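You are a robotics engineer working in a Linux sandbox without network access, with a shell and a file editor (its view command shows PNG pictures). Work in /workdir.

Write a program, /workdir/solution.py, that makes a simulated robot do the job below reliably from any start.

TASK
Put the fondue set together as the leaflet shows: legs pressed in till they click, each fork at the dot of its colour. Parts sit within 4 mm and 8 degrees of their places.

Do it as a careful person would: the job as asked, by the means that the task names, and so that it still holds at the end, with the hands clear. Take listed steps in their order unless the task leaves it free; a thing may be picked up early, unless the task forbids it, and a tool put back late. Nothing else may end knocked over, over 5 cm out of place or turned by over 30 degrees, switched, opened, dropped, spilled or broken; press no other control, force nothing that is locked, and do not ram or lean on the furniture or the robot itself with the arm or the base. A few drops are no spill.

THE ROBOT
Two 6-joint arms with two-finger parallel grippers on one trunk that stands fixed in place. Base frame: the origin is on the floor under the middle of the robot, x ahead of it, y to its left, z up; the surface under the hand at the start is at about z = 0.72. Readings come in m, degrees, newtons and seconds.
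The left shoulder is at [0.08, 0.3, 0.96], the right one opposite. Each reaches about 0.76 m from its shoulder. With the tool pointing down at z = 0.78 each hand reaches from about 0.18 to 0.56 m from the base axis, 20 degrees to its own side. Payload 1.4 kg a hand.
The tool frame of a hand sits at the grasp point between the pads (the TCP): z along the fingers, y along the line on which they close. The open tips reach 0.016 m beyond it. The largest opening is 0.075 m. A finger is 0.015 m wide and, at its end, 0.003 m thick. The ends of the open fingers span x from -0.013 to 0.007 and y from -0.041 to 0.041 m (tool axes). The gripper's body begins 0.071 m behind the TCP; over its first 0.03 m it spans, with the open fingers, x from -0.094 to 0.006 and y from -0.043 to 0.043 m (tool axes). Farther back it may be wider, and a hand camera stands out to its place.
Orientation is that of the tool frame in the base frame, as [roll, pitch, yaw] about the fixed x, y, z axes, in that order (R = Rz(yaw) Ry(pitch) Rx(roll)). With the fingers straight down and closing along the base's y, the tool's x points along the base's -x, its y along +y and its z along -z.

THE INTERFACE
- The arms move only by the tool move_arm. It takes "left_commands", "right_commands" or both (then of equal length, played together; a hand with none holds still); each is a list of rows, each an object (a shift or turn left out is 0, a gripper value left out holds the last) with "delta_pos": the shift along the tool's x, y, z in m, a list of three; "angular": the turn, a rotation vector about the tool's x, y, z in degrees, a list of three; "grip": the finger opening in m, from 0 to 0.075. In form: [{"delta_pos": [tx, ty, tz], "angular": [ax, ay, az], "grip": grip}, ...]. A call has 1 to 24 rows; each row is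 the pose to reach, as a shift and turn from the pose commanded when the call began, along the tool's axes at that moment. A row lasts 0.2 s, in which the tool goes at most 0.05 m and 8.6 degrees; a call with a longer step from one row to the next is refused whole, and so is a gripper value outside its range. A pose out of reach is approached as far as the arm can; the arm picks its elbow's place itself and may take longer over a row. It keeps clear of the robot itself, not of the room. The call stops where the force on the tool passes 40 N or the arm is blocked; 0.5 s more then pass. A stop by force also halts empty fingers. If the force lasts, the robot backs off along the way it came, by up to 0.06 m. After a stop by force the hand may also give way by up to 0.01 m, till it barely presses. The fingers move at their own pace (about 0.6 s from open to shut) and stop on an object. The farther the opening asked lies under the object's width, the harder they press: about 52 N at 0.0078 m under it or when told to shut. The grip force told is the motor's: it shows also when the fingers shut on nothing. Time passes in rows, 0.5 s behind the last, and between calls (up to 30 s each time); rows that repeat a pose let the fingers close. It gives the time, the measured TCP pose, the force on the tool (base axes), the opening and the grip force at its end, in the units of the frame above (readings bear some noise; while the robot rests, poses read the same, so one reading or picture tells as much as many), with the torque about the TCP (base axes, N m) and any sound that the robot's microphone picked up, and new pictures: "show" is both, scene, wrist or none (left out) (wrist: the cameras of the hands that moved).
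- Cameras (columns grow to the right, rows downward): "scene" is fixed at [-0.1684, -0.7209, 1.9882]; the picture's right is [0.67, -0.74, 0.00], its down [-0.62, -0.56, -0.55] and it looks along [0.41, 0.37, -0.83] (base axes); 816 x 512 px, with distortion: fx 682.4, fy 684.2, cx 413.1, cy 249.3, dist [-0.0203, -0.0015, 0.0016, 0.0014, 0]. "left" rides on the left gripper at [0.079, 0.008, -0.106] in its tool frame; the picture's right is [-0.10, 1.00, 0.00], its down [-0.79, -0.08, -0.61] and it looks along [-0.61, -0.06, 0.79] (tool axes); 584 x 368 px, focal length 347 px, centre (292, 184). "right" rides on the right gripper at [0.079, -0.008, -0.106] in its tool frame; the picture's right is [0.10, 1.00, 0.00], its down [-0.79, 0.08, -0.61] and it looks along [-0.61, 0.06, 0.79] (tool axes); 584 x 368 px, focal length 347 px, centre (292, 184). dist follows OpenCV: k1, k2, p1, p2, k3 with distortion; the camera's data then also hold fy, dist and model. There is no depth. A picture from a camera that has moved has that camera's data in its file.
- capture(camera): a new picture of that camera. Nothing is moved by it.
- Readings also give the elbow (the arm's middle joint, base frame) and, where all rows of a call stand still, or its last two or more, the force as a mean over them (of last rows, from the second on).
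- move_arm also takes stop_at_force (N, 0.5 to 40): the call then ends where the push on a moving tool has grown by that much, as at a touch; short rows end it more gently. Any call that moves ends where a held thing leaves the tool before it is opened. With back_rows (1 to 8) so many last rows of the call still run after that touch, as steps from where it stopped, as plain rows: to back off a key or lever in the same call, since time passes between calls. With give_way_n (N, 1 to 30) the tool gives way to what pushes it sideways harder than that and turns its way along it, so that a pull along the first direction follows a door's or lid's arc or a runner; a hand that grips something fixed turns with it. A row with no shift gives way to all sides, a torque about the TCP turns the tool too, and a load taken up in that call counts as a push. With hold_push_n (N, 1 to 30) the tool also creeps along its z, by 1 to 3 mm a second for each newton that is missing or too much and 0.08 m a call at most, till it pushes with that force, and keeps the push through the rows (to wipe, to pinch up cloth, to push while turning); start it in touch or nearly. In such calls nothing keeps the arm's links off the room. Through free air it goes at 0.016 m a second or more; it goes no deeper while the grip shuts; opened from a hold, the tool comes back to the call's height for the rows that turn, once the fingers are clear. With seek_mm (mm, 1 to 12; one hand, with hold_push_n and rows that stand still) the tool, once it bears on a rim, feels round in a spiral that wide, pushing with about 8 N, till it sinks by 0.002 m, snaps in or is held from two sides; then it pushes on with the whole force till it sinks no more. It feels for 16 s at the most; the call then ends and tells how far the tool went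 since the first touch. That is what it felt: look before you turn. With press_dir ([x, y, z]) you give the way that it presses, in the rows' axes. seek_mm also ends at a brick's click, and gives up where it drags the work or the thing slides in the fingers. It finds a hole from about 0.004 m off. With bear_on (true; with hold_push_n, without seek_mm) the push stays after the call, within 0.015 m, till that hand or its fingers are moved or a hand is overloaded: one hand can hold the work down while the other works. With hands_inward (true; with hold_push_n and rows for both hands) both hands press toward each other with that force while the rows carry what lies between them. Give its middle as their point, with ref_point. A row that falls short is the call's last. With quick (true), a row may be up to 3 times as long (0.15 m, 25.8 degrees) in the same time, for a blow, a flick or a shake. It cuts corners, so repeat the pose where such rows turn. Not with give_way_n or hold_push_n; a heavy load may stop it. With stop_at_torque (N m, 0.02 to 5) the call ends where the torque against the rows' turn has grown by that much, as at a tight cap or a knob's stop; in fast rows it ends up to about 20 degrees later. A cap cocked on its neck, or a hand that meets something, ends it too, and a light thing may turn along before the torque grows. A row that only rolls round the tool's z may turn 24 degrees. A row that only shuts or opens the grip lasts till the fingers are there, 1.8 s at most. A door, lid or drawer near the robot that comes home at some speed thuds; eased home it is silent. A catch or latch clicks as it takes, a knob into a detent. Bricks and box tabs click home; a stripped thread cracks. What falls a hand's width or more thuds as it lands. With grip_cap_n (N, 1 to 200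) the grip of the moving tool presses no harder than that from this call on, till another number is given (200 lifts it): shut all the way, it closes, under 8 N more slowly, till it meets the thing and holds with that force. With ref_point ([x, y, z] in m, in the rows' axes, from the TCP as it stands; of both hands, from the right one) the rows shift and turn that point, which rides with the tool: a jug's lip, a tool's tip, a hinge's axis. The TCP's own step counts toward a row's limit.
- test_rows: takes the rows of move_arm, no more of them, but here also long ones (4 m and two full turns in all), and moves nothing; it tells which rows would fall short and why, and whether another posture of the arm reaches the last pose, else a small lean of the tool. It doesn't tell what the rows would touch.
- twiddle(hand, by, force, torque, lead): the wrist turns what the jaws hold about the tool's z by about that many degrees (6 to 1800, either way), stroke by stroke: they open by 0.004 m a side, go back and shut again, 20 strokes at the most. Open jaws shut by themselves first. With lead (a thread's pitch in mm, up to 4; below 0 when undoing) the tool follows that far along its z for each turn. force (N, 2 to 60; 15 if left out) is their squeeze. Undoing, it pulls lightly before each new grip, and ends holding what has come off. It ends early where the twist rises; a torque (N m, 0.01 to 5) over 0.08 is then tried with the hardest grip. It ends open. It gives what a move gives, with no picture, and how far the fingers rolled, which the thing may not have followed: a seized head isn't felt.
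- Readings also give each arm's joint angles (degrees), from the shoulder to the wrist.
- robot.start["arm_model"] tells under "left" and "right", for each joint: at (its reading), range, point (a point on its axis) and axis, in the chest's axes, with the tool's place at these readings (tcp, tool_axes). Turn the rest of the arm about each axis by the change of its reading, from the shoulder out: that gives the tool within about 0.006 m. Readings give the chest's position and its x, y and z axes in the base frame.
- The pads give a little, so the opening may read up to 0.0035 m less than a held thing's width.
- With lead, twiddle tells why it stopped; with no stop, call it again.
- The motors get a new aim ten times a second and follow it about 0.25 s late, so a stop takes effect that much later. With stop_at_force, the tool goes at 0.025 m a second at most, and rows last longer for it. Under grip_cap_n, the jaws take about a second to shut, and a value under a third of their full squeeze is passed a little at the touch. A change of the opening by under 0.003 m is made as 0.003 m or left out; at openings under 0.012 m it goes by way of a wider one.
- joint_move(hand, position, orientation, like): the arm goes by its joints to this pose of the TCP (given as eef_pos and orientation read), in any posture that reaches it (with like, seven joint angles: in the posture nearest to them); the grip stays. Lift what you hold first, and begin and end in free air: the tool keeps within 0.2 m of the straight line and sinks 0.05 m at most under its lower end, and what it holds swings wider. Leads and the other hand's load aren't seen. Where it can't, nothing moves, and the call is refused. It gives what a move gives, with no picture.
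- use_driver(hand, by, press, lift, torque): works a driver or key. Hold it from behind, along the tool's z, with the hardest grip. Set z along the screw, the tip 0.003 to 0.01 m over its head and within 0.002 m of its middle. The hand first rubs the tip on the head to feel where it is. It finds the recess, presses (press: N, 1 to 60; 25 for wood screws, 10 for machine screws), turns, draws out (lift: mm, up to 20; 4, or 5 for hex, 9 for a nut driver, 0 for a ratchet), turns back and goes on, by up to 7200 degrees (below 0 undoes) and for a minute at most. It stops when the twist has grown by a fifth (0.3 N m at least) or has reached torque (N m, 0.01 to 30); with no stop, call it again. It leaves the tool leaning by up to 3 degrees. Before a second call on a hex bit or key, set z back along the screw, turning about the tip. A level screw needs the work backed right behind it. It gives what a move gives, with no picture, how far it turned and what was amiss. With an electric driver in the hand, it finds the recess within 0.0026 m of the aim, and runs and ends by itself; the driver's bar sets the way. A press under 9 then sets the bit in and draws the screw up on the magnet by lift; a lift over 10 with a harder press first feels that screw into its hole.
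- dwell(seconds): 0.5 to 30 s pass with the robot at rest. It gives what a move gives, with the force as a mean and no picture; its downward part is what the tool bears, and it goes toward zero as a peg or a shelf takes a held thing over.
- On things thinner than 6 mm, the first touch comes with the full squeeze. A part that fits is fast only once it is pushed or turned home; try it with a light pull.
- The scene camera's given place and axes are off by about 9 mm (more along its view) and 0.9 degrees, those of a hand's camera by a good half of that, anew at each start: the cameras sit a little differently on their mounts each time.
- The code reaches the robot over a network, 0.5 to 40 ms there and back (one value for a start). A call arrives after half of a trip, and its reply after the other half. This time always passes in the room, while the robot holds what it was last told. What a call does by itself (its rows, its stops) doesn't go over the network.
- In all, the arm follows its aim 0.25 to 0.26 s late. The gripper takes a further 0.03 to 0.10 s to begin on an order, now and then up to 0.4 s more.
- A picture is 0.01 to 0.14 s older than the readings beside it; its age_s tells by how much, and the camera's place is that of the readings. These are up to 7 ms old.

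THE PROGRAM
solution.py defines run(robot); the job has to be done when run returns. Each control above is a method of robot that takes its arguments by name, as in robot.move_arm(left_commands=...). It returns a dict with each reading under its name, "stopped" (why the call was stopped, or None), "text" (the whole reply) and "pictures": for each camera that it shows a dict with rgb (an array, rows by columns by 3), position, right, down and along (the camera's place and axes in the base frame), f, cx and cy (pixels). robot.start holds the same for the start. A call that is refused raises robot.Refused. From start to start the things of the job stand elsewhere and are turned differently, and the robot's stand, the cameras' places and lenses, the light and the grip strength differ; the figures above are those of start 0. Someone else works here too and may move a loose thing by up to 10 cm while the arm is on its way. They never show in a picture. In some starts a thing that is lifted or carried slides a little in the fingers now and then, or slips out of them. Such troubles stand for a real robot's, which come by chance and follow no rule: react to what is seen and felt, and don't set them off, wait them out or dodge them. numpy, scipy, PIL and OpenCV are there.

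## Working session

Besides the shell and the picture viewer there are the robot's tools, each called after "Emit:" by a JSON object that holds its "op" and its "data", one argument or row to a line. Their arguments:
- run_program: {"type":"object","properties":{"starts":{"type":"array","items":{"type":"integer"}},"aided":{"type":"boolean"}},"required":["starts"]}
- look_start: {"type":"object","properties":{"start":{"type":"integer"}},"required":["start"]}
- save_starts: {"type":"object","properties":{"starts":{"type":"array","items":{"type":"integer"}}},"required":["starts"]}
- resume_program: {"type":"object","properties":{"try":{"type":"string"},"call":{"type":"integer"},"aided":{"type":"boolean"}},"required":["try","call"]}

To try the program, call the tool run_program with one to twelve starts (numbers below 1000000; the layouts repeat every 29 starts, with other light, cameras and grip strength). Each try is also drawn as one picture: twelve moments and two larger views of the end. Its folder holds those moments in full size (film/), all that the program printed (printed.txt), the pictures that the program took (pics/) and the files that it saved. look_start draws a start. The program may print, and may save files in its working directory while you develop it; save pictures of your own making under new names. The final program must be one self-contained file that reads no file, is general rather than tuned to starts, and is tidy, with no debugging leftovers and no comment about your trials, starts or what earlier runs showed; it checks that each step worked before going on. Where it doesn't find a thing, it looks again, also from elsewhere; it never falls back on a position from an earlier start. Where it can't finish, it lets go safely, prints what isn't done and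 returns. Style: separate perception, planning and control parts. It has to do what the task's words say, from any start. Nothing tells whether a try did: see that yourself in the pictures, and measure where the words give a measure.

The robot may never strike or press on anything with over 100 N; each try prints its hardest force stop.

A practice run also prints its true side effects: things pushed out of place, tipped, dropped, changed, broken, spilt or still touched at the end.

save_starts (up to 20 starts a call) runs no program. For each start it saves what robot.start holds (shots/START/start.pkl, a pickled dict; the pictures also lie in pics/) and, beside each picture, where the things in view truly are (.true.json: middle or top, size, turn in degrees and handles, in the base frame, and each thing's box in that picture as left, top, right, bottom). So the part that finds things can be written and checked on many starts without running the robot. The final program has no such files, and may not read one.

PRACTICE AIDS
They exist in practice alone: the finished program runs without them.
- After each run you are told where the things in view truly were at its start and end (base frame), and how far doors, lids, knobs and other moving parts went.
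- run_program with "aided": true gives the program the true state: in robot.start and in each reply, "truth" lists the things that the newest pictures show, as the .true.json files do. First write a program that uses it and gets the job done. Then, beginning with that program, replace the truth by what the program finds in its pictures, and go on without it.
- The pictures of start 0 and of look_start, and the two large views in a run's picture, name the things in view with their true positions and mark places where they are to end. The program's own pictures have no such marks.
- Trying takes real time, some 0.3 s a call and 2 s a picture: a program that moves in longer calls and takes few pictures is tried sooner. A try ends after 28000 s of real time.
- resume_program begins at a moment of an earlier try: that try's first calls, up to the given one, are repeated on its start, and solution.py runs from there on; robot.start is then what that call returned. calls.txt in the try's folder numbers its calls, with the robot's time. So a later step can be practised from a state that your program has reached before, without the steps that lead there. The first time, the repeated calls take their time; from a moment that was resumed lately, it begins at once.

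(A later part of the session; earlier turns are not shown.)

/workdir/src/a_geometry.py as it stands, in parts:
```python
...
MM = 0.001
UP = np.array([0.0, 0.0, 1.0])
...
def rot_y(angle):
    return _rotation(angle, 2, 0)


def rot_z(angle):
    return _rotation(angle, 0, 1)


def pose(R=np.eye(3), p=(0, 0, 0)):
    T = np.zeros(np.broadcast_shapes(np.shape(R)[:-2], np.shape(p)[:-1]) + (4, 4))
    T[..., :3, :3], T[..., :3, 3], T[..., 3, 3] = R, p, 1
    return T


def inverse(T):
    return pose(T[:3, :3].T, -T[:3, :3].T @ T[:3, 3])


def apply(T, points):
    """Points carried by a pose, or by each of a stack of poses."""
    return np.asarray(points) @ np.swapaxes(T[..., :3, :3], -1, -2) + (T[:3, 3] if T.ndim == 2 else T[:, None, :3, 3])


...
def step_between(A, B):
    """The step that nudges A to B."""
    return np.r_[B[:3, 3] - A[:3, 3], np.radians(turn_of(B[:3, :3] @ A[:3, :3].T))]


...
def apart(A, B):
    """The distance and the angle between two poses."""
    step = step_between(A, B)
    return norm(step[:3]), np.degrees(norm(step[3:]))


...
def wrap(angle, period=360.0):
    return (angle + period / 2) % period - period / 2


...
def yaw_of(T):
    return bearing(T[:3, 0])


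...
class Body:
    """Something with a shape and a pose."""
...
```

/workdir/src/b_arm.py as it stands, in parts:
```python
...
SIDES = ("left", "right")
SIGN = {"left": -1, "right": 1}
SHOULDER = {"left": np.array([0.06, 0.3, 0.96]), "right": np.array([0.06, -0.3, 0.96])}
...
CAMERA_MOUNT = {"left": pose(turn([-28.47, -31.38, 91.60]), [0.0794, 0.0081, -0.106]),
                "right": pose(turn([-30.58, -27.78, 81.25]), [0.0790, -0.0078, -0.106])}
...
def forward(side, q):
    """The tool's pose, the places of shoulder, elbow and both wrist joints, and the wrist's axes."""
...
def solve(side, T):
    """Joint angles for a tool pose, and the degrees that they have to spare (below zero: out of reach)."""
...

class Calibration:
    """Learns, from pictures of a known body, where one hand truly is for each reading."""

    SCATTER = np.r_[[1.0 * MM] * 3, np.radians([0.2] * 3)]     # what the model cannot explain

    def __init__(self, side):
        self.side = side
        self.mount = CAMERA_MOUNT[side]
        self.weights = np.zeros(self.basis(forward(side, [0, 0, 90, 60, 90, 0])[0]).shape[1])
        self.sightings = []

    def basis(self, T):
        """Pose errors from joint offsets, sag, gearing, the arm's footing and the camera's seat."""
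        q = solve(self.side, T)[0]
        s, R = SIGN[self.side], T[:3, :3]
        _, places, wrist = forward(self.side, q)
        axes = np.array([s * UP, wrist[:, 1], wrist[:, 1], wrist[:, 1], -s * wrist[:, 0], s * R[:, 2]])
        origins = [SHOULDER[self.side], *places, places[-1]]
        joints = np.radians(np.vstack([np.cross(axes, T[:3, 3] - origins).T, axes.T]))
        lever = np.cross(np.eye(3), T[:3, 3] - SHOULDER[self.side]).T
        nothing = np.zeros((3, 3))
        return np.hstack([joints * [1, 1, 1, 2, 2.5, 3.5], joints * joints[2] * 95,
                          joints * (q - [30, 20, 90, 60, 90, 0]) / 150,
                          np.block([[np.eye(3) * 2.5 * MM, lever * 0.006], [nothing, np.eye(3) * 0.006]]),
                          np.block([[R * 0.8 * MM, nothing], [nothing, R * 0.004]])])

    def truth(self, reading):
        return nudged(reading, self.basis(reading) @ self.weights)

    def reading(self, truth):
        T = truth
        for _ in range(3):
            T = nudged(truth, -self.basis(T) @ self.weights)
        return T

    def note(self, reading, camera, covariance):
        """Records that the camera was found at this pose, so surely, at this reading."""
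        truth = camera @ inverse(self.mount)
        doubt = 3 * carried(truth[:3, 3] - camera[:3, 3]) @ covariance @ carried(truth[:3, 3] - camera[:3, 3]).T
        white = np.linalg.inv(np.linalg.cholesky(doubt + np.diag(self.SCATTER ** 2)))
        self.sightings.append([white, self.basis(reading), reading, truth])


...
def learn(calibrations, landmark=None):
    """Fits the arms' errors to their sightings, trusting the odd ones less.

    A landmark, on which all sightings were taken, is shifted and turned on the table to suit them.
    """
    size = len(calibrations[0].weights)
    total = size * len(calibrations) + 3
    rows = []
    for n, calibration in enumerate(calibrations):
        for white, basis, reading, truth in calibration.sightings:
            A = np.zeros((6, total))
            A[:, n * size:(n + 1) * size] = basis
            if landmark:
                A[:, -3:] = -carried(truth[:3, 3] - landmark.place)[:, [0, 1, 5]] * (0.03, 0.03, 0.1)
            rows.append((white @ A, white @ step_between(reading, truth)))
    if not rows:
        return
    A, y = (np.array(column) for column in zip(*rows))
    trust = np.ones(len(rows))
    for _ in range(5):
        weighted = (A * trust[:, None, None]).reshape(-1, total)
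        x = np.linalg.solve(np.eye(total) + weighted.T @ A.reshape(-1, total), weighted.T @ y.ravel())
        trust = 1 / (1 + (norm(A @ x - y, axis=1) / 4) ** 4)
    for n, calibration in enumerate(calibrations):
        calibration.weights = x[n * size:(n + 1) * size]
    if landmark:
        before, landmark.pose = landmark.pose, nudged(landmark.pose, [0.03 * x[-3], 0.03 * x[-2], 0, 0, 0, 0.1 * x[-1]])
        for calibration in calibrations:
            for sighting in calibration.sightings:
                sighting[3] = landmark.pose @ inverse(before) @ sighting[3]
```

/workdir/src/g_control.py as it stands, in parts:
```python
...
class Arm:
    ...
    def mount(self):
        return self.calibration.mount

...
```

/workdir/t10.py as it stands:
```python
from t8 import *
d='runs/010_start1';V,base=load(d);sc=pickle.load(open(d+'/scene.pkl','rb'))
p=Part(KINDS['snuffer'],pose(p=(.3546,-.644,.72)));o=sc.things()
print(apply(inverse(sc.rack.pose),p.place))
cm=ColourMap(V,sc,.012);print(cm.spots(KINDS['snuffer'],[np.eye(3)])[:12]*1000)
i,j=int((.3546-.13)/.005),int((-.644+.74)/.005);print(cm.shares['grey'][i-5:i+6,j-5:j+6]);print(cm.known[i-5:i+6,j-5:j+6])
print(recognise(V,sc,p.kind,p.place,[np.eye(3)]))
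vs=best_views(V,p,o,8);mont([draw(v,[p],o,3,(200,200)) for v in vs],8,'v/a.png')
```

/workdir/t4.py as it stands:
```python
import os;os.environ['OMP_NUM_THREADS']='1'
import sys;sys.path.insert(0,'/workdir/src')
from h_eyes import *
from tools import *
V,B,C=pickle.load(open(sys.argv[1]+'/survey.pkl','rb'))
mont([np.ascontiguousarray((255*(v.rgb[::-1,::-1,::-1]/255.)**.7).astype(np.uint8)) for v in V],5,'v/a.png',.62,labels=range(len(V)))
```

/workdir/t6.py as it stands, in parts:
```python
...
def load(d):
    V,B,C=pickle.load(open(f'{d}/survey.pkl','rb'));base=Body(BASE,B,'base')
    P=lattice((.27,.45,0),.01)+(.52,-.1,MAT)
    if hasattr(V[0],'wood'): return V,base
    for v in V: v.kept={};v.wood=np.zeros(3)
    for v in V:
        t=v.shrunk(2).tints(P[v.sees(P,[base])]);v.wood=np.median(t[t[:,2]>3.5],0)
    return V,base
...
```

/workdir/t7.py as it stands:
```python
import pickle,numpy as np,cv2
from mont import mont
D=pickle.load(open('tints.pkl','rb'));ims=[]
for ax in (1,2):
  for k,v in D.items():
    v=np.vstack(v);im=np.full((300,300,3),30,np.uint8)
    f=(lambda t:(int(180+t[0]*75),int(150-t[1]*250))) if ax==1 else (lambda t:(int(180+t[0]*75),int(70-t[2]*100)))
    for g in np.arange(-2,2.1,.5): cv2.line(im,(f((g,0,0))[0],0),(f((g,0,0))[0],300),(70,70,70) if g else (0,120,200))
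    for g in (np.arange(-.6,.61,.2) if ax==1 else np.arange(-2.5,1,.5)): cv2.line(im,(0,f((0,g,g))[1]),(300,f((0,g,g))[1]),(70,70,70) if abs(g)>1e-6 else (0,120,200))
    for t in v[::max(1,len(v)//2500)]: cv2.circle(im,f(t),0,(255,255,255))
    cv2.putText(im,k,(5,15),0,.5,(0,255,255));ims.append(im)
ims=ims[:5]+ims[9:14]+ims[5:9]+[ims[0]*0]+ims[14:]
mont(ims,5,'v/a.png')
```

```bash
cd /workdir && cat fit_kin5.py t6.py t8.py t11.py tools.py layouts.py devworld.py mont.py
```

```text
from t8 import *
from scipy.optimize import minimize
def groups(side,T):
    q=solve(side,T)[0];s,R=SIGN[side],T[:3,:3];_,places,wrist=forward(side,q)
    axes=np.array([s*UP,wrist[:,1],wrist[:,1],wrist[:,1],-s*wrist[:,0],s*R[:,2]]);origins=np.array([SHOULDER[side],*places,places[-1]])
    J=np.radians(np.vstack([np.cross(axes,T[:3,3]-origins).T,axes.T]))
    def rot(o,A): return np.radians(np.vstack([np.cross(A.T,T[:3,3]-o).T,A]))
    def tr(A): return np.vstack([A*MM,0*A])
    G={f'off{k+1}':J[:,k:k+1] for k in range(6)}
    for k in (1,2,3,4): G[f'sag{k+1}']=(J*J[2]*95)[:,k:k+1]
    hand=apply(T,[-.03,0,-.10])
    def torque(p): return np.cross(axes,p-origins)[:,2]
    M={'h2':(1,hand),'h3':(2,hand),'h4':(3,hand),'h5':(4,hand),'h6':(5,hand),'e2':(1,places[1]),'k2':(1,places[2]),'k3':(2,places[2]),'t4':(3,T[:3,3]),'t5':(4,T[:3,3]),'x4':(3,hand+R[:,0]*.1),'x5':(4,hand+R[:,0]*.1),'x6':(5,hand+R[:,0]*.1)}
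    G['MEAN']=np.array([J[:,k]*torque(p)[k] for k,p in M.values()]).T
    for k in (1,2,3,4): G[f'sag{k+1}']=J[:,k:k+1]*torque(hand)[k]
    G['STAND_xy']=tr(np.eye(3))[:,:2];G['STAND_z']=tr(np.eye(3))[:,2:];G['STAND_r']=rot(np.array([0,0,.96]),np.eye(3)[:,:2]);G['STAND_y']=rot(np.array([0,0,.96]),np.eye(3)[:,2:])
    for n in ('STAND_xy','STAND_z','STAND_r','STAND_y','sag2','sag3','sag4'): del G[n]
    G['gear']=J*(q-[30,20,90,60,90,0])/150
    G['harm1']=np.hstack([J*np.sin(np.radians(q)),J*np.cos(np.radians(q))])
    G['harm2']=np.hstack([J*np.sin(2*np.radians(q)),J*np.cos(2*np.radians(q))])
    G['foot_t']=tr(np.eye(3));G['foot_r']=rot(SHOULDER[side],np.eye(3)[:,:2])
    G['cam_t']=tr(R);G['cam_r']=rot(T[:3,3]+R@CAMERA_MOUNT[side][:3,3],R)
    sw=rot_z(s*q[0]);F=[sw,sw@rot_y(q[1]),sw@rot_y(q[1]+q[2]),wrist]
    G['link_t']=np.hstack([tr(f) for f in F]);G['link_r']=np.hstack([rot(o,f[:,[0,2]]) for o,f in zip(places,F)])
    mir=np.diag([1,s,1.]);sc=np.r_[(T[:3,3]-(.43,-.1,.745))*.001,0,0,0][:,None]
    G['MEAN']=np.hstack([G['MEAN'],tr(mir),rot(SHOULDER[side],np.diag([s,1,1.])[:,:2]),J,sc,tr(R@mir),rot(T[:3,3]+R@CAMERA_MOUNT[side][:3,3],R@np.diag([s,1,s]))])
    return G,J
D=[]
for d in glob.glob('runs/0*/bundle.pkl'):
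    s=int(d.split('start')[1].split('/')[0]);rows,mounts,B=pickle.load(open(d,'rb'));b=[t for t in truth(s) if t[0]=='base'][0]
    if s in(23,6): continue
    Gm=pose(rot_z(b[2]+90),(*b[1][:2],MAT))@inverse(B)
    if 1:
        L=[]
        for side,read,cam,cov in rows:
            tool=Gm@cam@inverse(mounts[side]);c=carried(tool[:3,3]-(Gm@cam)[:3,3]);G,J=groups(side,read)
            G={n:g if n.startswith(('STAND','MEAN')) else np.hstack([g*(side=='left'),g*(side=='right')]) for n,g in G.items()}
            L.append((G,J,step_between(read,tool),c@cov@c.T))
        D.append((s,side,L))
names=[n for n in D[0][2][0][0] if n!='MEAN'];from scipy.linalg import block_diag,cho_factor,cho_solve
PRE=[];MB=[];USE=eval(sys.argv[1])
for s,side,L in D:
    Bs=[np.vstack([l[0][n] for l in L]) for n in names]
    Ks=[b@b.T for b in Bs]+[block_diag(*[l[3] for l in L]),block_diag(*[l[1]@l[1].T for l in L]),np.diag(np.tile([1e-6]*3+[0]*3,len(L))),np.diag(np.tile([0]*3+[np.radians(1)**2]*3,len(L)))]
    PRE.append([np.array(Ks),np.concatenate([l[2] for l in L]),Bs]);MB.append((np.vstack([l[0]['MEAN'] for l in L])[:,USE],PRE[-1][1]))
def f(x):
    v=0;g=np.zeros(len(x))
    for Ks,y,_ in PRE:
        K=np.tensordot(np.exp(2*x),Ks,1);c=cho_factor(K);a=cho_solve(c,y);Ki=cho_solve(c,np.eye(len(y)))
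        v+=.5*y@a+np.log(np.diag(c[0])).sum();g+=np.exp(2*x)*np.tensordot(Ks,Ki-np.outer(a,a),2)
    return v,g
x=np.log(np.r_[np.ones(len(names))*.7,1,.1,.5,.1])
for it in range(4):
    H=np.eye(len(USE))/30**2;b=0
    for P,(M,y) in zip(PRE,MB):
        Ki=np.linalg.inv(np.tensordot(np.exp(2*x),P[0],1));H=H+M.T@Ki@M;b=b+M.T@Ki@y
    m=np.linalg.solve(H,b)
    for P,(M,y) in zip(PRE,MB): P[1]=y-M@m
    r=minimize(f,np.maximum(x,-3),jac=True,method='L-BFGS-B',bounds=[(-5,3)]*(len(names)+4));x=r.x
print(r.fun,'mean',m,np.sqrt(np.diag(np.linalg.inv(H))))
print({n:round(float(np.exp(v)),2) for n,v in zip(names+['cov','jnoise','tnoise','rnoise'],x)})

R=[]
for (s,side,L),(Ks,y,Bs) in zip(D,PRE):
    K=np.tensordot(np.exp(2*x),Ks,1);a=np.linalg.solve(K,y);w={n:(np.exp(2*x[k])*Bs[k].T@a).reshape(2,-1) for k,n in enumerate(names)}
    for i in (0,1):
        r=np.concatenate([w[n][i] for n in ('off1','off2','off3','off4','off5','off6','sag5','foot_t','foot_r')]);print(s,SIDES[i][0],r.round(1));R.append(r*[1,1,1,1,1,1,1,1,2*i-1,1,1,1])
R=np.array(R);A=np.c_[R[:,:6],np.ones(len(R))];c=np.linalg.lstsq(A[:,[0,3,4,5,6]],R[:,7:10],rcond=None)[0];print(c.T,(R[:,7:10]-A[:,[0,3,4,5,6]]@c).std(0))
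import os;os.environ['OMP_NUM_THREADS']='1'
import sys,time;sys.path.insert(0,'/workdir/src')
from h_eyes import *
from tools import *
import copy
from devworld import world
def load(d):
    V,B,C=pickle.load(open(f'{d}/survey.pkl','rb'));base=Body(BASE,B,'base')
    P=lattice((.27,.45,0),.01)+(.52,-.1,MAT)
    if hasattr(V[0],'wood'): return V,base
    for v in V: v.kept={};v.wood=np.zeros(3)
    for v in V:
        t=v.shrunk(2).tints(P[v.sees(P,[base])]);v.wood=np.median(t[t[:,2]>3.5],0)
    return V,base
if __name__=='__main__':
  data={};ims=[]
  for s in (1,19,23,12):
    V,base=load(f'runs/009_start{s}');b,fixed,parts=world(s)
    G=base.pose@inverse(b.pose) if s!=23 else np.eye(4)
    for p in parts: p.pose=G@p.pose
    allb=[base,*parts]
    for p in parts:
        if p.name=='fork': continue
        vs=sorted([v for v in V if v.sees(p.middle[None],[q for q in allb if q is not p])[0]],key=lambda v:norm(v.place-p.middle))[:5]
        if not vs: continue
        sh=lattice((.014,.014,.004),.002)
        sc=sum(t.scan(sh) for t in (Trace(v.shrunk(2),p,allb) for v in vs) if len(t)>5);p.pose=shifted(p.pose,sh[sc.argmax()])
        for v in vs: v.slopes
        vs=[copy.copy(v) for v in vs]
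        fit([(v,p) for v in vs],{p:(p.pose,spread(5,12)),**{v:(v.pose,spread(1.5,.25)) for v in vs}},allb)
        su=support(vs,p,allb);print(s,p.name,np.round(su,2),p.place*1000,round(tilt_of(p.pose)),[round(support([v],p,allb)[0],2) for v in vs])
        ims.append(draw(vs[0],[p],allb,2,(200,200)))
        for v in vs:
            P=apply(p.pose,p.shape.skin);c=p.middle;P=c+(P-c)*(.9 if p.name not in('ring',) else .96)
            P=P[v.sees(P,[q for q in allb if q is not p])]
            if su[0]>.45: data.setdefault(p.name,[]).append(v.tints(P))
  pickle.dump(data,open('tints.pkl','wb'));mont(ims,10,'v/a.png',.9)
from t6 import *
from layouts import truth
def report(scene,s):
    T=truth(s);b=[t for t in T if t[0]=='base'][0];G=pose(rot_z(b[2]+90),(*b[1][:2],MAT))@inverse(scene.base.pose) if s%29!=23 else np.eye(4)
    out=[]
    for p in scene.parts:
        if p.name in('leg','fork'): continue
        c=apply(G,p.middle);ts=[t for t in T if t[0]==p.name]
        t=min(ts,key=lambda t:norm(c-t[1])) if ts else None
        out.append(f"{p.name}:{norm((c-t[1])[:2])*1000:.0f}/{tilt_of(p.pose)-t[3]:.0f}" if t else p.name+'?')
    return ' '.join(out)+' MISSING '+str([k.name for k in scene.missing()])
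import e_perception as P
_r=P.recognise;LOG=[]
def rec(*a):
    r=_r(*a);LOG.append(f'{a[2].name[:3]}{r[0]:.2f}');return r
P.recognise=rec
if __name__=='__main__':
  for d in sys.argv[1:]:
    s=int(d.split('start')[1]);V,base=load(d);sc=Scene();sc.base=base
    for v in V:
        if len(v.screens)<3: v.screens.append((TRUNK.shape,inverse(v.pose),0))
    t=time.time()
    if os.path.exists(d+'/scene.pkl') and not os.environ.get('FULL'):
        sc=pickle.load(open(d+'/scene.pkl','rb'));sc.parts=[Part(KINDS[p.name],p.pose,p.stuck) for p in sc.parts if p.name in('leg','fork')]
    else: find_fixtures(V,sc)
    t1=time.time()
    0 and print(s,'rack',sc.rack and (sc.rack.place,yaw_of(sc.rack.pose),sc.leaflet and (apply(inverse(sc.rack.pose),sc.leaflet.place),round(yaw_of(sc.leaflet.pose)))),round(t1-t))
    find_parts(V,sc);print(s,round(time.time()-t1),report(sc,s))
    print(' '.join(LOG));LOG.clear();pickle.dump(sc,open(d+'/scene.pkl','wb'))
from t8 import *
for d in sys.argv[1:]:
    s=int(d.split('start')[1]);V,base=load(d);C=pickle.load(open(d+'/survey.pkl','rb'))[2];sc=pickle.load(open(d+'/scene.pkl','rb'))
    sc.parts=[Part(KINDS[p.name],p.pose,p.stuck) for p in sc.parts]
    for v in V:
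        if len(v.screens)<3: v.screens.append((TRUNK.shape,inverse(v.pose),0))
    side={v:min(SIDES,key=lambda k:norm(inverse(C[k].mount)-v.screens[0][1])) for v in V}
    old={v:v.pose for v in V};read={v:C[side[v]].reading(v.pose@inverse(C[side[v]].mount)) for v in V}
    t=time.time();cov=reconcile(V,sc);print(s,len(V),len(cov),round(time.time()-t),report(sc,s))
    print(' moved',' '.join(f'{side[v][0]}{apart(old[v]@inverse(C[side[v]].mount),v.pose@inverse(C[side[v]].mount))[0]*1000:.0f}' if v in cov else '-' for v in V))
    pickle.dump(([(side[v],read[v],v.pose,cov[v]) for v in cov],{k:c.mount for k,c in C.items()},sc.base.pose),open(d+'/bundle.pkl','wb'))
import sys;sys.path.insert(0,'/workdir/src');sys.path.insert(0,'/workdir')
from d_edges import *
import pickle,glob,json,d_edges
d_edges.Body=Body
from mont import mont
np.set_printoptions(precision=2,suppress=True,linewidth=170)
def campose(p):
    R=np.c_[p['right'],p['down'],p['along']];u,_,v=np.linalg.svd(R);return pose(u@v,p['position'])
def draw(view,bodies,others=(),s=2,crop=None,gam=.65,flip=True):
    im=(255*(view.rgb[...,::-1]/255.)**gam).astype(np.uint8)
    im=cv2.resize(im,None,fx=s,fy=s,interpolation=cv2.INTER_CUBIC)
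    allp=[]
    for b in bodies:
        t=Trace(view,b,list(others)+list(bodies))
        if not len(t): continue
        px=t.project()[0];_,bel,_,_=t.match(1.0);allp.append(px)
        for p,w in zip(px,bel):
            cv2.circle(im,tuple(((p+.5)*s*16-8).astype(int)),int(16*(.5 if s<3 else .9)),(0,255,0) if w>.3 else (255,0,255),-1,cv2.LINE_AA,4)
    if crop and allp:
        c=((allp[0].min(0)+allp[0].max(0))/2*s).astype(int);w,h=crop
        x=int(np.clip(c[0]-w//2,0,im.shape[1]-w));y=int(np.clip(c[1]-h//2,0,im.shape[0]-h));im=im[y:y+h,x:x+w]
    return np.ascontiguousarray(im[::-1,::-1]) if flip else im
def shapefit(build,params,free,items,reach=1.0,priors=None,iters=4,sig=3.0,others=lambda it:()):
    """items: list of (view, body, movable(Body), (prior pose, weights), builder kwargs). Schur-solves shape params + one pose per item."""
    p0=dict(params)
    for it in range(iters):
        n=len(free);H=np.eye(n)/sig**2;b=np.array([(p0[k]-params[k])/sig**2 for k in free]);keep=[];cache={}
        for view,body,mov,pr,kw in items:
            key=repr(kw)
            if key not in cache: cache[key]=[build(params,**kw)]+[build(dict(params,**{k:params[k]+1e-4}),**kw) for k in free]
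            S=cache[key];body.shape=S[0]
            eye=apply(inverse(body.pose),view.pose[:3,3])
            P,Tn,sp=S[0].outline(eye);seen=view.sees(apply(body.pose,P),[body,*others(view)])
            if seen.sum()<5: continue
            t=Trace(view,body,others(view));off,Jb,Jc=t.equations(reach)
            Jp=np.zeros((len(off),n))
            for j in range(n):
                P2=S[j+1].outline(eye)[0]
                if len(P2)==len(P): Jp[:,j]=(((P2-P)[seen]@body.pose[:3,:3].T)*Jb[:,:3]).sum(1)/1e-4
            J=Jb if mov is body else Jc
            keep.append((mov,pr,J,Jp,off))
        groups={}
        for mov,pr,J,Jp,off in keep: groups.setdefault(mov,[pr,[],[],[]]);g=groups[mov];g[1].append(J);g[2].append(Jp);g[3].append(off)
        back=[]
        for mov,(pr,J,Jp,off) in groups.items():
            J,Jp,off=np.vstack(J),np.vstack(Jp),np.concatenate(off);W=pr[1].T@pr[1]
            A=np.linalg.inv(J.T@J+W);c=J.T@off+W@step_between(mov.pose,pr[0]);B=J.T@Jp
            H+=Jp.T@Jp-B.T@A@B;b+=Jp.T@off-B.T@A@c;back.append((mov,A,B,c))
        d=np.linalg.solve(H,b)
        for k,x in zip(free,d): params[k]+=x
        for mov,A,B,c in back: mov.pose=nudged(mov.pose,A@(c-B@d))
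    sd=np.sqrt(np.diag(np.linalg.inv(H)))
    return ' '.join(f'{k}={params[k]:.2f}({s:.2f})' for k,s in zip(free,sd))
def shift_search(view,body,R=30,others=()):
    t=Trace(view,body,others);px,nm,sh=t.project();gx,gy=view.slopes
    ks=np.arange(-R,R+1);acc=np.zeros((len(ks),)*2,np.float32)
    E=[]
    for k in range(12):
        a=np.pi*k/12;m=norm(gx*np.cos(a)+gy*np.sin(a),axis=2);tot=np.sqrt((gx**2+gy**2).sum(2))
        E.append(np.pad(cv2.GaussianBlur((m/(tot+1e-6))**8*tot**2/(tot**2+.045**2),(0,0),1.5),R+1))
    for p,n,w in zip(px,nm,sh):
        k=int(round(np.arctan2(n[1],n[0])/np.pi*12))%12;x,y=np.round(p).astype(int)+1
        acc+=w*E[k][y:y+2*R+1,x:x+2*R+1]
    j,i=np.unravel_index(acc.argmax(),acc.shape);return np.array([ks[i],ks[j]])
import json,glob,numpy as np
NAMES={'fondue base':'base','fondue burner':'burner','fuel tin':'tin','burner cover':'cover','flame snuffer':'snuffer','pot ring':'ring','fondue pot':'pot','splash guard':'guard','sauce cup':'cup'}
def truth(s):
    out=[]
    for st in (s%29,s%29+29):
        for f in glob.glob(f'/workdir/shots/{st}/pics/*.true.json'):
            for t in json.load(open(f))['things']:
                n=NAMES.get(t['name'],t['name'].replace(' fondue',''))
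                if not any(m==n and np.linalg.norm(np.subtract(c,t['centre']))<.02 for m,c,_,_ in out): out.append((n,t['centre'],t['yaw'],t['tilt']))
    return out
if __name__=='__main__':
    for s in range(29):
        T=truth(s);f=lambda t:f"{t[1][0]*1000:.0f},{t[1][1]*1000:.0f}"+(f"/{t[3]}" if t[3] else '')
        fk=[t for t in T if t[0]=='orange fork']
        print(s,'rack',f(fk[0]) if fk else '?',' '.join(t[0][:3]+' '+f(t)+(f'@{t[2]+90:.0f}' if t[0] in('base','pot','ring') and t[2]!=-90 else '') for t in sorted(T,key=lambda t:t[0]) if 'fork' not in t[0]))
import sys;sys.path.insert(0,'/workdir/src')
from f_planning import *
from layouts import truth
np.set_printoptions(precision=3,suppress=True,linewidth=170)
class FakeArm:
    def __init__(s,side): s.side=side
    def reading_for(s,T): return T
    def reaches(s,T): return solve(s.side,T)[1]>SLACK
def world(s):
    T=truth(s);parts=[]
    o=[t for t in T if t[0]=='orange fork'][0][1];rack=Body(RACK_SHAPE,pose(p=(o[0]+.09,o[1]-.003,MAT)),'rack');mat=Body(MAT_SHAPE,rack.pose,'mat')
    for n,c,yaw,tilt in T:
        if n=='base': base=Body(BASE_BULK,pose(rot_z(yaw+90),(c[0],c[1],MAT)),'base')
        elif 'fork' not in n:
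            k=KINDS[n];R=rot_z(yaw-90 if n=='pot' else yaw+90)
            if tilt: R=rot_y(tilt if c[0]>.4 else -tilt)@R
            m=k.shape.bounds.mean(0) if n!='ring' else [0,0,.006]
            parts.append(Part(k,pose(R,np.array(c)-R@m)))
    holders=[Body(HOLDER,rack.pose@pose(p=(.186,.804+.05*k,0)),'holder') for k in range(3)]
    for h in holders: p=Part(KINDS['leg'],h.pose);p.stuck=.019;parts.append(p)
    for x in PITCH: p=Part(KINDS['fork'],rack.pose@pose(p=(x*MM,0,RACK*MM)));p.stuck=-FORK_TIP*MM;parts.append(p)
    return base,[rack,mat,*holders],parts
import cv2,numpy as np,sys
def mont(ims,cols,out,scale=1,labels=None):
    ims=[cv2.imread(i) if isinstance(i,str) else i for i in ims]
    ims=[cv2.resize(i,None,fx=scale,fy=scale,interpolation=cv2.INTER_AREA if scale<1 else cv2.INTER_CUBIC) for i in ims]
    h=max(i.shape[0] for i in ims);w=max(i.shape[1] for i in ims)
    rows=-(-len(ims)//cols)
    M=np.zeros((rows*h,cols*w,3),np.uint8)
    for k,i in enumerate(ims):
        if i.ndim==2: i=cv2.cvtColor(i,cv2.COLOR_GRAY2BGR)
        i=i.copy()
        if labels: cv2.putText(i,str(labels[k]),(4,16),cv2.FONT_HERSHEY_SIMPLEX,.5,(0,255,255),1,cv2.LINE_AA)
        M[k//cols*h:k//cols*h+i.shape[0],k%cols*w:k%cols*w+i.shape[1]]=i
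    cv2.imwrite(out,M)
```

View /workdir/start0/pics/000_scene.png

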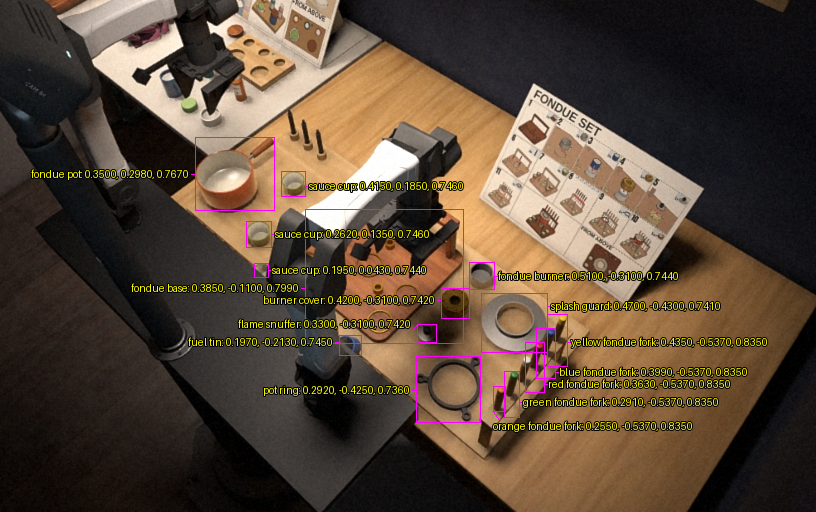

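```bash
cd /workdir && python3 layouts.py; ls runs runs/010_start1 runs/010_start1/* | head -60; cat runs/010_start1/calls.txt | head -20
```

```text
0 rack 255,-537 bas 385,-110 bur 510,-310 cov 420,-310 cup 262,135 cup 195,43/21 cup 415,185 gua 470,-430 pot 350,298@182 rin 292,-425 snu 330,-310 tin 197,-213/26
1 rack 255,-587 bas 385,-160 bur 592,-231/10 cov 590,-393/10 cup 234,63 cup 358,85 cup 709,285 cup 701,131 gua 470,-480 pot 372,233@157 rin 292,-475 snu 371,-639 tin 187,-345/15
2 rack 304,-535 bas 430,-106@1 bur 625,-116/14 cov 467,-306 cup 308,90 cup 409,97 cup 658,84 cup 697,272 gua 518,-426 pot 340,299@234 rin 341,-422@1 snu 361,-297 tin 276,-304
3 rack 305,-537 bas 435,-110 bur 627,-200/15 cov 682,-43 cup 246,128/23 cup 391,115 cup 467,130 cup 686,150 gua 520,-430 pot 449,346@-89 rin 295,-430@4 snu 243,-205/33 tin 448,-316
4 rack 301,-536 bas 426,-108@1 bur 465,-416 cov 557,-334 cup 274,140 cup 363,113 cup 562,111 cup 707,-78 gua 584,-462 pot 423,298@204 rin 337,-424@1 snu 373,-308 tin 311,-308
5 rack 305,-537 bas 435,-110 bur 635,-302/12 cov 470,-310 cup 308,99 cup 383,182 cup 536,101 cup 628,36/18 gua 520,-430 pot 380,354@245 rin 342,-425 snu 242,-283/8 tin 309,-314
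6 rack 260,-464 bas 385,-35@1 bur 583,-161/13 cov 422,-235 cup 338,189 cup 417,211 cup 667,-34 cup 232,182 gua 474,-354 pot 322,329@181 rin 296,-352@1 snu 283,-225 tin 191,-243/17
7 rack 255,-537 bas 385,-110 bur 665,-98 cov 420,-310 cup 304,105 cup 631,-12 cup 714,241 gua 470,-430 pot 247,293@266 rin 292,-425 snu 360,-586 tin 250,-310
8 rack 289,-541 bas 424,-115@-1 bur 617,-160/14 cov 457,-315 cup 276,102 cup 364,136 cup 700,122 cup 737,268 gua 505,-436 pot 370,251@179 rin 328,-429@-1 snu 367,-314 tin 287,-314
9 rack 256,-547 bas 387,-120 bur 512,-320 cov 422,-320 cup 239,101 cup 333,68 cup 627,-56 cup 578,119/21 gua 471,-440 pot 303,289@-42 rin 294,-435 snu 312,-323 tin 209,-199
10 rack 305,-537 bas 435,-110 bur 646,-36 cov 470,-310 cup 305,115 cup 430,94 cup 461,302 cup 606,81 gua 520,-430 pot 313,286@263 rin 342,-425 snu 307,-319 tin 237,-268/16
11 rack 255,-587 bas 385,-160 bur 589,-271/11 cov 420,-360 cup 230,41 cup 352,101 cup 701,141 cup 435,84 gua 535,-427 pot 372,261@-10 rin 293,-475 snu 330,-360 tin 187,-222/15
12 rack 255,-537 bas 385,-110 bur 671,-88 cov 411,-307 cup 197,141/25 cup 339,95 cup 503,143 cup 722,88 gua 470,-430 pot 327,255@180 rin 293,-425 snu 192,-225/8 tin 250,-310
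13 rack 255,-487 bas 385,-60 bur 576,-203/16 cov 420,-260 cup 298,153 cup 588,287/13 cup 631,-37 gua 470,-380 pot 339,354@227 rin 283,-387@175 snu 330,-260 tin 206,-217
14 rack 305,-537 bas 435,-110 bur 685,-73 cov 470,-310 cup 305,115 cup 391,115 cup 705,316 cup 651,159 gua 520,-430 pot 377,255@180 rin 342,-425 snu 263,-300 tin 246,-158/25
15 rack 255,-487 bas 385,-60 bur 547,-252 cov 575,-140/14 cup 228,133 cup 385,183 cup 676,236 cup 707,65 gua 519,-373 pot 352,358@17 rin 292,-375 tin 361,-262
16 rack 305,-587 bas 435,-160 bur 560,-360 cov 470,-360 cup 274,90 cup 421,45 cup 634,-221/14 cup 753,174 gua 520,-480 pot 433,309/8@22 rin 342,-475 snu 324,-367 tin 262,-363
17 rack 305,-537 bas 435,-110 bur 608,-306 cov 470,-310 cup 272,91 cup 365,105 cup 492,129 cup 667,-51 gua 520,-430 pot 403,296@217 rin 342,-425 snu 380,-310 tin 300,-310
18 rack 292,-547 bas 431,-123@-1 bur 552,-326 cov 462,-324 cup 282,100 cup 394,80 cup 690,44 cup 711,-57 gua 509,-445 pot 352,287@201 rin 332,-436@-1 snu 324,-327 tin 238,-327/26
19 rack 343,-527 bas 475,-100 bur 714,-87 cov 509,-300 cup 315,102 cup 469,99 cup 561,100 cup 677,68/14 gua 558,-421 pot 419,265@180 rin 344,-414@264 snu 419,-300 tin 436,-587
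20 rack 305,-537 bas 435,-110 bur 640,-299/11 cov 470,-310 cup 259,90 cup 445,151 cup 528,313 cup 712,161 gua 520,-430 pot 337,308@209 rin 319,-437@180 snu 380,-310 tin 245,-185/22
21 rack 303,-520 bas 430,-92 bur 588,-299 cov 466,-292 cup 276,122 cup 422,126 cup 664,-64 cup 731,209 gua 545,-427 pot 395,293@170 rin 339,-407 snu 238,-163/32 tin 296,-293
22 rack 257,-499 bas 378,-70@1 bur 507,-267 cov 417,-269 cup 334,164 cup 385,245 cup 663,68 cup 574,-48/16 gua 543,-394 pot 260,321@-88 rin 292,-387@1 snu 305,-258 tin 247,-273
23 rack 355,-537 bas 449,-95@-84 bur 681,-256/13 cov 520,-310 cup 339,265 cup 495,124 cup 779,167 cup 636,139 gua 570,-430 pot 497,322@266 rin 392,-425 snu 430,-310 tin 350,-310
24 rack 355,-487 bas 485,-60 bur 688,-282/11 cov 520,-260 cup 318,140 cup 401,155 cup 738,13 cup 654,135 gua 570,-380 pot 388,307@191 rin 392,-375 snu 430,-260 tin 293,-200/20
25 rack 305,-537 bas 435,-110 bur 694,-40 cov 470,-310 cup 265,133 cup 363,127 cup 477,115 cup 717,266 gua 520,-430 pot 409,303@207 rin 342,-425 snu 380,-310 tin 298,-317
26 rack 304,-535 bas 434,-108 bur 652,-81 cov 469,-308 cup 304,117 cup 410,127 cup 693,206 cup 622,115/24 gua 519,-428 pot 397,299@-85 rin 353,-421@182 snu 379,-308 tin 244,-107/22
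27 rack 255,-487 bas 385,-60 bur 551,-318 cov 420,-260 cup 235,151 cup 332,158 cup 602,8 cup 748,132 gua 544,-441 pot 292,343@35 rin 292,-375 snu 192,-372/8 tin 266,-267
28 rack 355,-487 bas 485,-60 bur 682,-214/13 cov 520,-260 cup 500,291 cup 480,167 cup 679,-87/18 cup 660,212 gua 570,-380 pot 346,329@90 rin 360,-399@269 snu 393,-262 tin 318,-255
runs/010_start1/bundle.pkl
runs/010_start1/calls.txt
runs/010_start1/film.png
runs/010_start1/printed.txt
runs/010_start1/scene.pkl
runs/010_start1/solution.py
runs/010_start1/survey.pkl

runs:
003_start19
004_start19
005_start0
005_start29
006_start17
007_start0
008_start0
009_start1
009_start12
009_start19
009_start23
010_start1
010_start28
010_start6
010_start7

runs/010_start1:
bundle.pkl
calls.txt
film
film.png
pics
printed.txt
scene.pkl
solution.py
survey.pkl

runs/010_start1/film:
00_0s.png
01_23s.png
02_30s.png
03_44s.png
04_54s.png
05_60s.png
06_73s.png
07_79s.png
08_113s.png
09_129s.png
10_139s.png
11_148s.png

runs/010_start1/pics:
000_left.json
000_left.png
000_right.json
000_right.png
000_scene.json
000_scene.png
004_right.json
004_right.png
006_right.json
1 15.4 s move_arm
2 17.2 s move_arm
3 17.2 s capture
4 19.6 s move_arm
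5 19.6 s capture
6 22.9 s move_arm
7 23.0 s capture
8 25.5 s move_arm
9 25.5 s capture
10 27.9 s move_arm
11 27.9 s capture
12 30.5 s move_arm
13 30.5 s capture
14 33.9 s move_arm
15 37.7 s move_arm
16 37.7 s capture
17 40.2 s move_arm
18 40.2 s capture
19 43.5 s move_arm
20 43.6 s capture
```

```bash
cd /workdir && python3 - <<'E'
import re
s=open('src/b_arm.py').read()
a=s.index('class Calibration:');b=s.index('    def truth(self, reading):')
new='''class Calibration:
    """Learns, from pictures of a known body, where one hand truly is for each reading."""

    SCATTER = np.r_[[0.8 * MM] * 3, np.radians([0.15] * 3)]    # what the model cannot explain
    OFFSETS = np.array([0.5, 0.35, 0.25, 3.0, 1.5, 2.8])       # how far the joints' zeros may be off
    SAG = np.array([0, -1.2, 0, -4.9, -7.9, 0])                # degrees that a joint gives for a metre of lever
    FOOTING = np.array([[2.25, 0, 0, 4.12, -0.66, 0.08], [-6.97, 0, 0, 0.1, 3.02, -0.57],
                        [-0.79, 0, 0, -0.48, -0.1, 0.15]])     # mm that the readings' origin moves with each zero

    def __init__(self, side):
        self.side = side
        self.mount = CAMERA_MOUNT[side]
        self.weights = np.eye(self.basis(forward(side, [0, 0, 90, 60, 90, 0])[0]).shape[1])[0]
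        self.sightings = []

    def basis(self, T):
        """Pose errors: first the usual one, then those from joint zeros, sag, footing, links and the camera's seat."""
        q = solve(self.side, T)[0]
        s, R, shoulder = SIGN[self.side], T[:3, :3], SHOULDER[self.side]
        _, places, wrist = forward(self.side, q)
        axes = np.array([s * UP, wrist[:, 1], wrist[:, 1], wrist[:, 1], -s * wrist[:, 0], s * R[:, 2]])
        origins = np.array([shoulder, *places, places[-1]])

        def turns(origin, axes):
            return np.radians(np.vstack([np.cross(axes, T[:3, 3] - origin).T, np.transpose(axes)]))

        def shifts(columns):
            return np.vstack([columns * MM, 0 * columns])

        joints, tilts, mirror = turns(origins, axes), turns(shoulder, np.eye(3)[:2]), np.diag([1.0, s, 1.0])
        sag = joints * np.cross(axes, apply(T, [-0.03, 0, -0.1]) - origins)[:, 2]
        usual = sag @ self.SAG - 1.02 * tilts[:, 1] + shifts(mirror) @ (-1.3, -1.5, -1.8)
        links = [rot_z(s * q[0]) @ rot_y(angle) for angle in (q[1], q[1] + q[2])] + [wrist]
        return np.column_stack([usual, (joints + shifts(mirror @ self.FOOTING)) * self.OFFSETS, sag[:, 1:5] * (0.4, 0.4, 1.5, 5),
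                                shifts(np.eye(3)) * 1.2, tilts * 0.25, *(shifts(link) * 0.35 for link in links),
                                shifts(R) * 0.6, turns(apply(T, self.mount[:3, 3]), R.T) * 0.18])

'''
s=s[:a]+new+s[b:]
s=s.replace('''        self.sightings.append([white, self.basis(reading), reading, truth])''','''        self.sightings.append([white, self.basis(reading), reading, truth])''')
s=s.replace("size = len(calibrations[0].weights)\n","size = len(calibrations[0].weights) - 1\n")
s=s.replace("A[:, n * size:(n + 1) * size] = basis\n","A[:, n * size:(n + 1) * size] = basis[:, 1:]\n")
s=s.replace("rows.append((white @ A, white @ step_between(reading, truth)))","rows.append((white @ A, white @ (step_between(reading, truth) - basis[:, 0])))")
s=s.replace("calibration.weights = x[n * size:(n + 1) * size]","calibration.weights = np.r_[1, x[n * size:(n + 1) * size]]")
open('src/b_arm.py','w').write(s)
E
cat > t12.py <<'E'
from t8 import *
# replay: calibrate from base sightings only, compare with the bundle
for d in sorted(glob.glob('runs/0*/bundle.pkl')):
    s=int(d.split('start')[1].split('/')[0]);rows,mounts,B=pickle.load(open(d,'rb'));V,B0,C=pickle.load(open(d.replace('bundle','survey'),'rb'))
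    b=[t for t in truth(s) if t[0]=='base'][0];cal={k:Calibration(k) for k in SIDES}
    for k in SIDES:
        cal[k].mount=C[k].mount;cal[k].sightings=[[w,cal[k].basis(r),r,t] for w,_,r,t in C[k].sightings]
    base=Body(BASE,B0);learn(list(cal.values()),base);G=base.pose@inverse(B)
    print(s,'base err',(base.place-b[1])[:2]*1000,round(wrap(yaw_of(base.pose)-b[2]-90,90),2),'was',(B0[:3,3]-b[1])[:2]*1000,end=' | ')
    print(' '.join(f'{k[0]}{apart(cal[k].truth(r),G@cam@inverse(mounts[k]))[0]*1000:.0f}' for k,r,cam,_ in rows))
E
python3 t12.py
```

```text
1 base err [ 0.687 -0.911] 0.2 was [  2.472 -12.19 ] | l4 r1 r0 r1 r1 r0 r1 r1 l1 l1 l1 l1 l2 l1 l1 l3 l3 l2 l0 l1 r2 r2 r1 r1
12 base err [ 0.879 -1.065] 0.26 was [-5.424  3.854] | l2 r1 r0 r1 r1 r0 r1 r1 l1 l1 l1 l0 l1 l1 l2 l2 l4 l2 l1 l1 l1 r1 r3 r2 r1 r1
19 base err [ 0.136 -0.286] -0.39 was [-5.46  -4.353] | l4 r0 r0 r1 r1 r0 r1 r0 l2 l1 l1 l1 l2 l1 l1 l3 l6 l4 l3 l2 l1 r2 r2 r2 r1 r0
23 base err [ 0.277 -0.717] 0.62 was [3.592 1.158] | l4 r1 r1 r1 r1 r1 r0 r1 l2 l2 l1 l1 l1 l1 l2 l2 l4 l4 l3 l2 l1 r2 r1 r1 r1 r1
1 base err [ 0.585 -0.875] 0.21 was [  1.942 -11.969] | l4 r1 r0 r1 r1 r1 r1 r1 l1 l1 l1 l1 l1 l1 l1 l4 l4 l2 l1 l2 r1 r1 r2 r2 r1 r2 r1 r2 r2 l3 l1 l3
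28 base err [ 0.935 -0.752] -0.22 was [ -3.481 -15.015] | l4 r2 r1 r1 r1 r1 r1 r0 l2 l1 l2 l2 l2 l1 l2 l4 l3 l3 l3 l3 r1 r1 r2 r1 r2 r10 r2 r2 r0 l2 l3 l2
6 base err [ 0.316 -0.438] -0.43 was [ 3.768 -4.535] | l3 r1 r1 r1 r1 r1 r1 r1 l1 l1 l1 l1 l1 l1 l1 l3 l3 l2 l2 l1 r1 r1 r3 r1
7 base err [-0.425  0.275] -0.01 was [ 3.769 -9.183] | l4 r1 r1 r1 r1 r1 r0 r1 l1 l1 l1 l1 l1 l1 l1 l4 l2 l2 l2 l1 r1 r2 r3 r0 r0 r1 r1 r3 l1 l1 l2
```

```bash
cd /workdir && df -h . | tail -1 && rm -f base_fit.pkl base_fit2.pkl v17.pkl && mv fit_*.py exp0.py t1.py t2.py t3.py t4.py t5.py t7.py t10.py t11.py t12.py o1.txt o2.txt kinrows.pkl tints.pkl old/ && cp src/e_perception.py old/e_perception_reconcile.py && python3 - <<'E'
import json,glob
seen=set()
for f in glob.glob('shots/0/pics/*.true.json')+glob.glob('shots/3/pics/*.true.json'):
    d=json.load(open(f))
    for t in d['things']:
        if t['name'] not in seen: seen.add(t['name']);print({k:v for k,v in t.items() if k!='box'})
print([k for k in d])
E
```

```text
/dev/vda        252G  2.2G   79G   3% /
{'name': 'fondue base', 'centre': [0.385, -0.11, 0.799], 'size': [0.296, 0.286, 0.14], 'yaw': -90.0, 'tilt': 0, 'foot_top_z': [0.729, 0.869]}
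{'name': 'fondue burner', 'centre': [0.51, -0.31, 0.744], 'size': [0.052, 0.052, 0.03], 'yaw': -90.0, 'tilt': 0, 'foot_top_z': [0.729, 0.759]}
{'name': 'fuel tin', 'centre': [0.197, -0.213, 0.745], 'size': [0.043, 0.043, 0.036], 'yaw': -84.0, 'tilt': 26, 'foot_top_z': [0.718, 0.772]}
{'name': 'burner cover', 'centre': [0.42, -0.31, 0.742], 'size': [0.06, 0.06, 0.027], 'yaw': -90.0, 'tilt': 0, 'foot_top_z': [0.729, 0.756]}
{'name': 'flame snuffer', 'centre': [0.33, -0.31, 0.742], 'size': [0.04, 0.04, 0.027], 'yaw': -90.0, 'tilt': 0, 'foot_top_z': [0.729, 0.756]}
{'name': 'pot ring', 'centre': [0.292, -0.425, 0.736], 'size': [0.135, 0.129, 0.014], 'yaw': -90.0, 'tilt': 0, 'foot_top_z': [0.729, 0.743]}
{'name': 'fondue pot', 'centre': [0.35, 0.298, 0.767], 'size': [0.132, 0.216, 0.076], 'yaw': 92.0, 'tilt': 0, 'foot_top_z': [0.729, 0.805]}
{'name': 'splash guard', 'centre': [0.47, -0.43, 0.741], 'size': [0.136, 0.136, 0.025], 'yaw': -90.0, 'tilt': 0, 'foot_top_z': [0.729, 0.754]}
{'name': 'sauce cup', 'centre': [0.262, 0.135, 0.746], 'size': [0.054, 0.051, 0.035], 'yaw': 100.0, 'tilt': 0, 'foot_top_z': [0.729, 0.763]}
{'name': 'red fondue fork', 'centre': [0.363, -0.537, 0.835], 'size': [0.014, 0.014, 0.199], 'yaw': -90.0, 'tilt': 0, 'foot_top_z': [0.736, 0.935]}
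{'name': 'orange fondue fork', 'centre': [0.255, -0.537, 0.835], 'size': [0.014, 0.014, 0.199], 'yaw': -90.0, 'tilt': 0, 'foot_top_z': [0.736, 0.935]}
{'name': 'yellow fondue fork', 'centre': [0.435, -0.537, 0.835], 'size': [0.014, 0.014, 0.199], 'yaw': -90.0, 'tilt': 0, 'foot_top_z': [0.736, 0.935]}
{'name': 'green fondue fork', 'centre': [0.291, -0.537, 0.835], 'size': [0.014, 0.014, 0.199], 'yaw': -90.0, 'tilt': 0, 'foot_top_z': [0.736, 0.935]}
{'name': 'blue fondue fork', 'centre': [0.399, -0.537, 0.835], 'size': [0.014, 0.014, 0.199], 'yaw': -90.0, 'tilt': 0, 'foot_top_z': [0.736, 0.935]}
['time_s', 'things']
```

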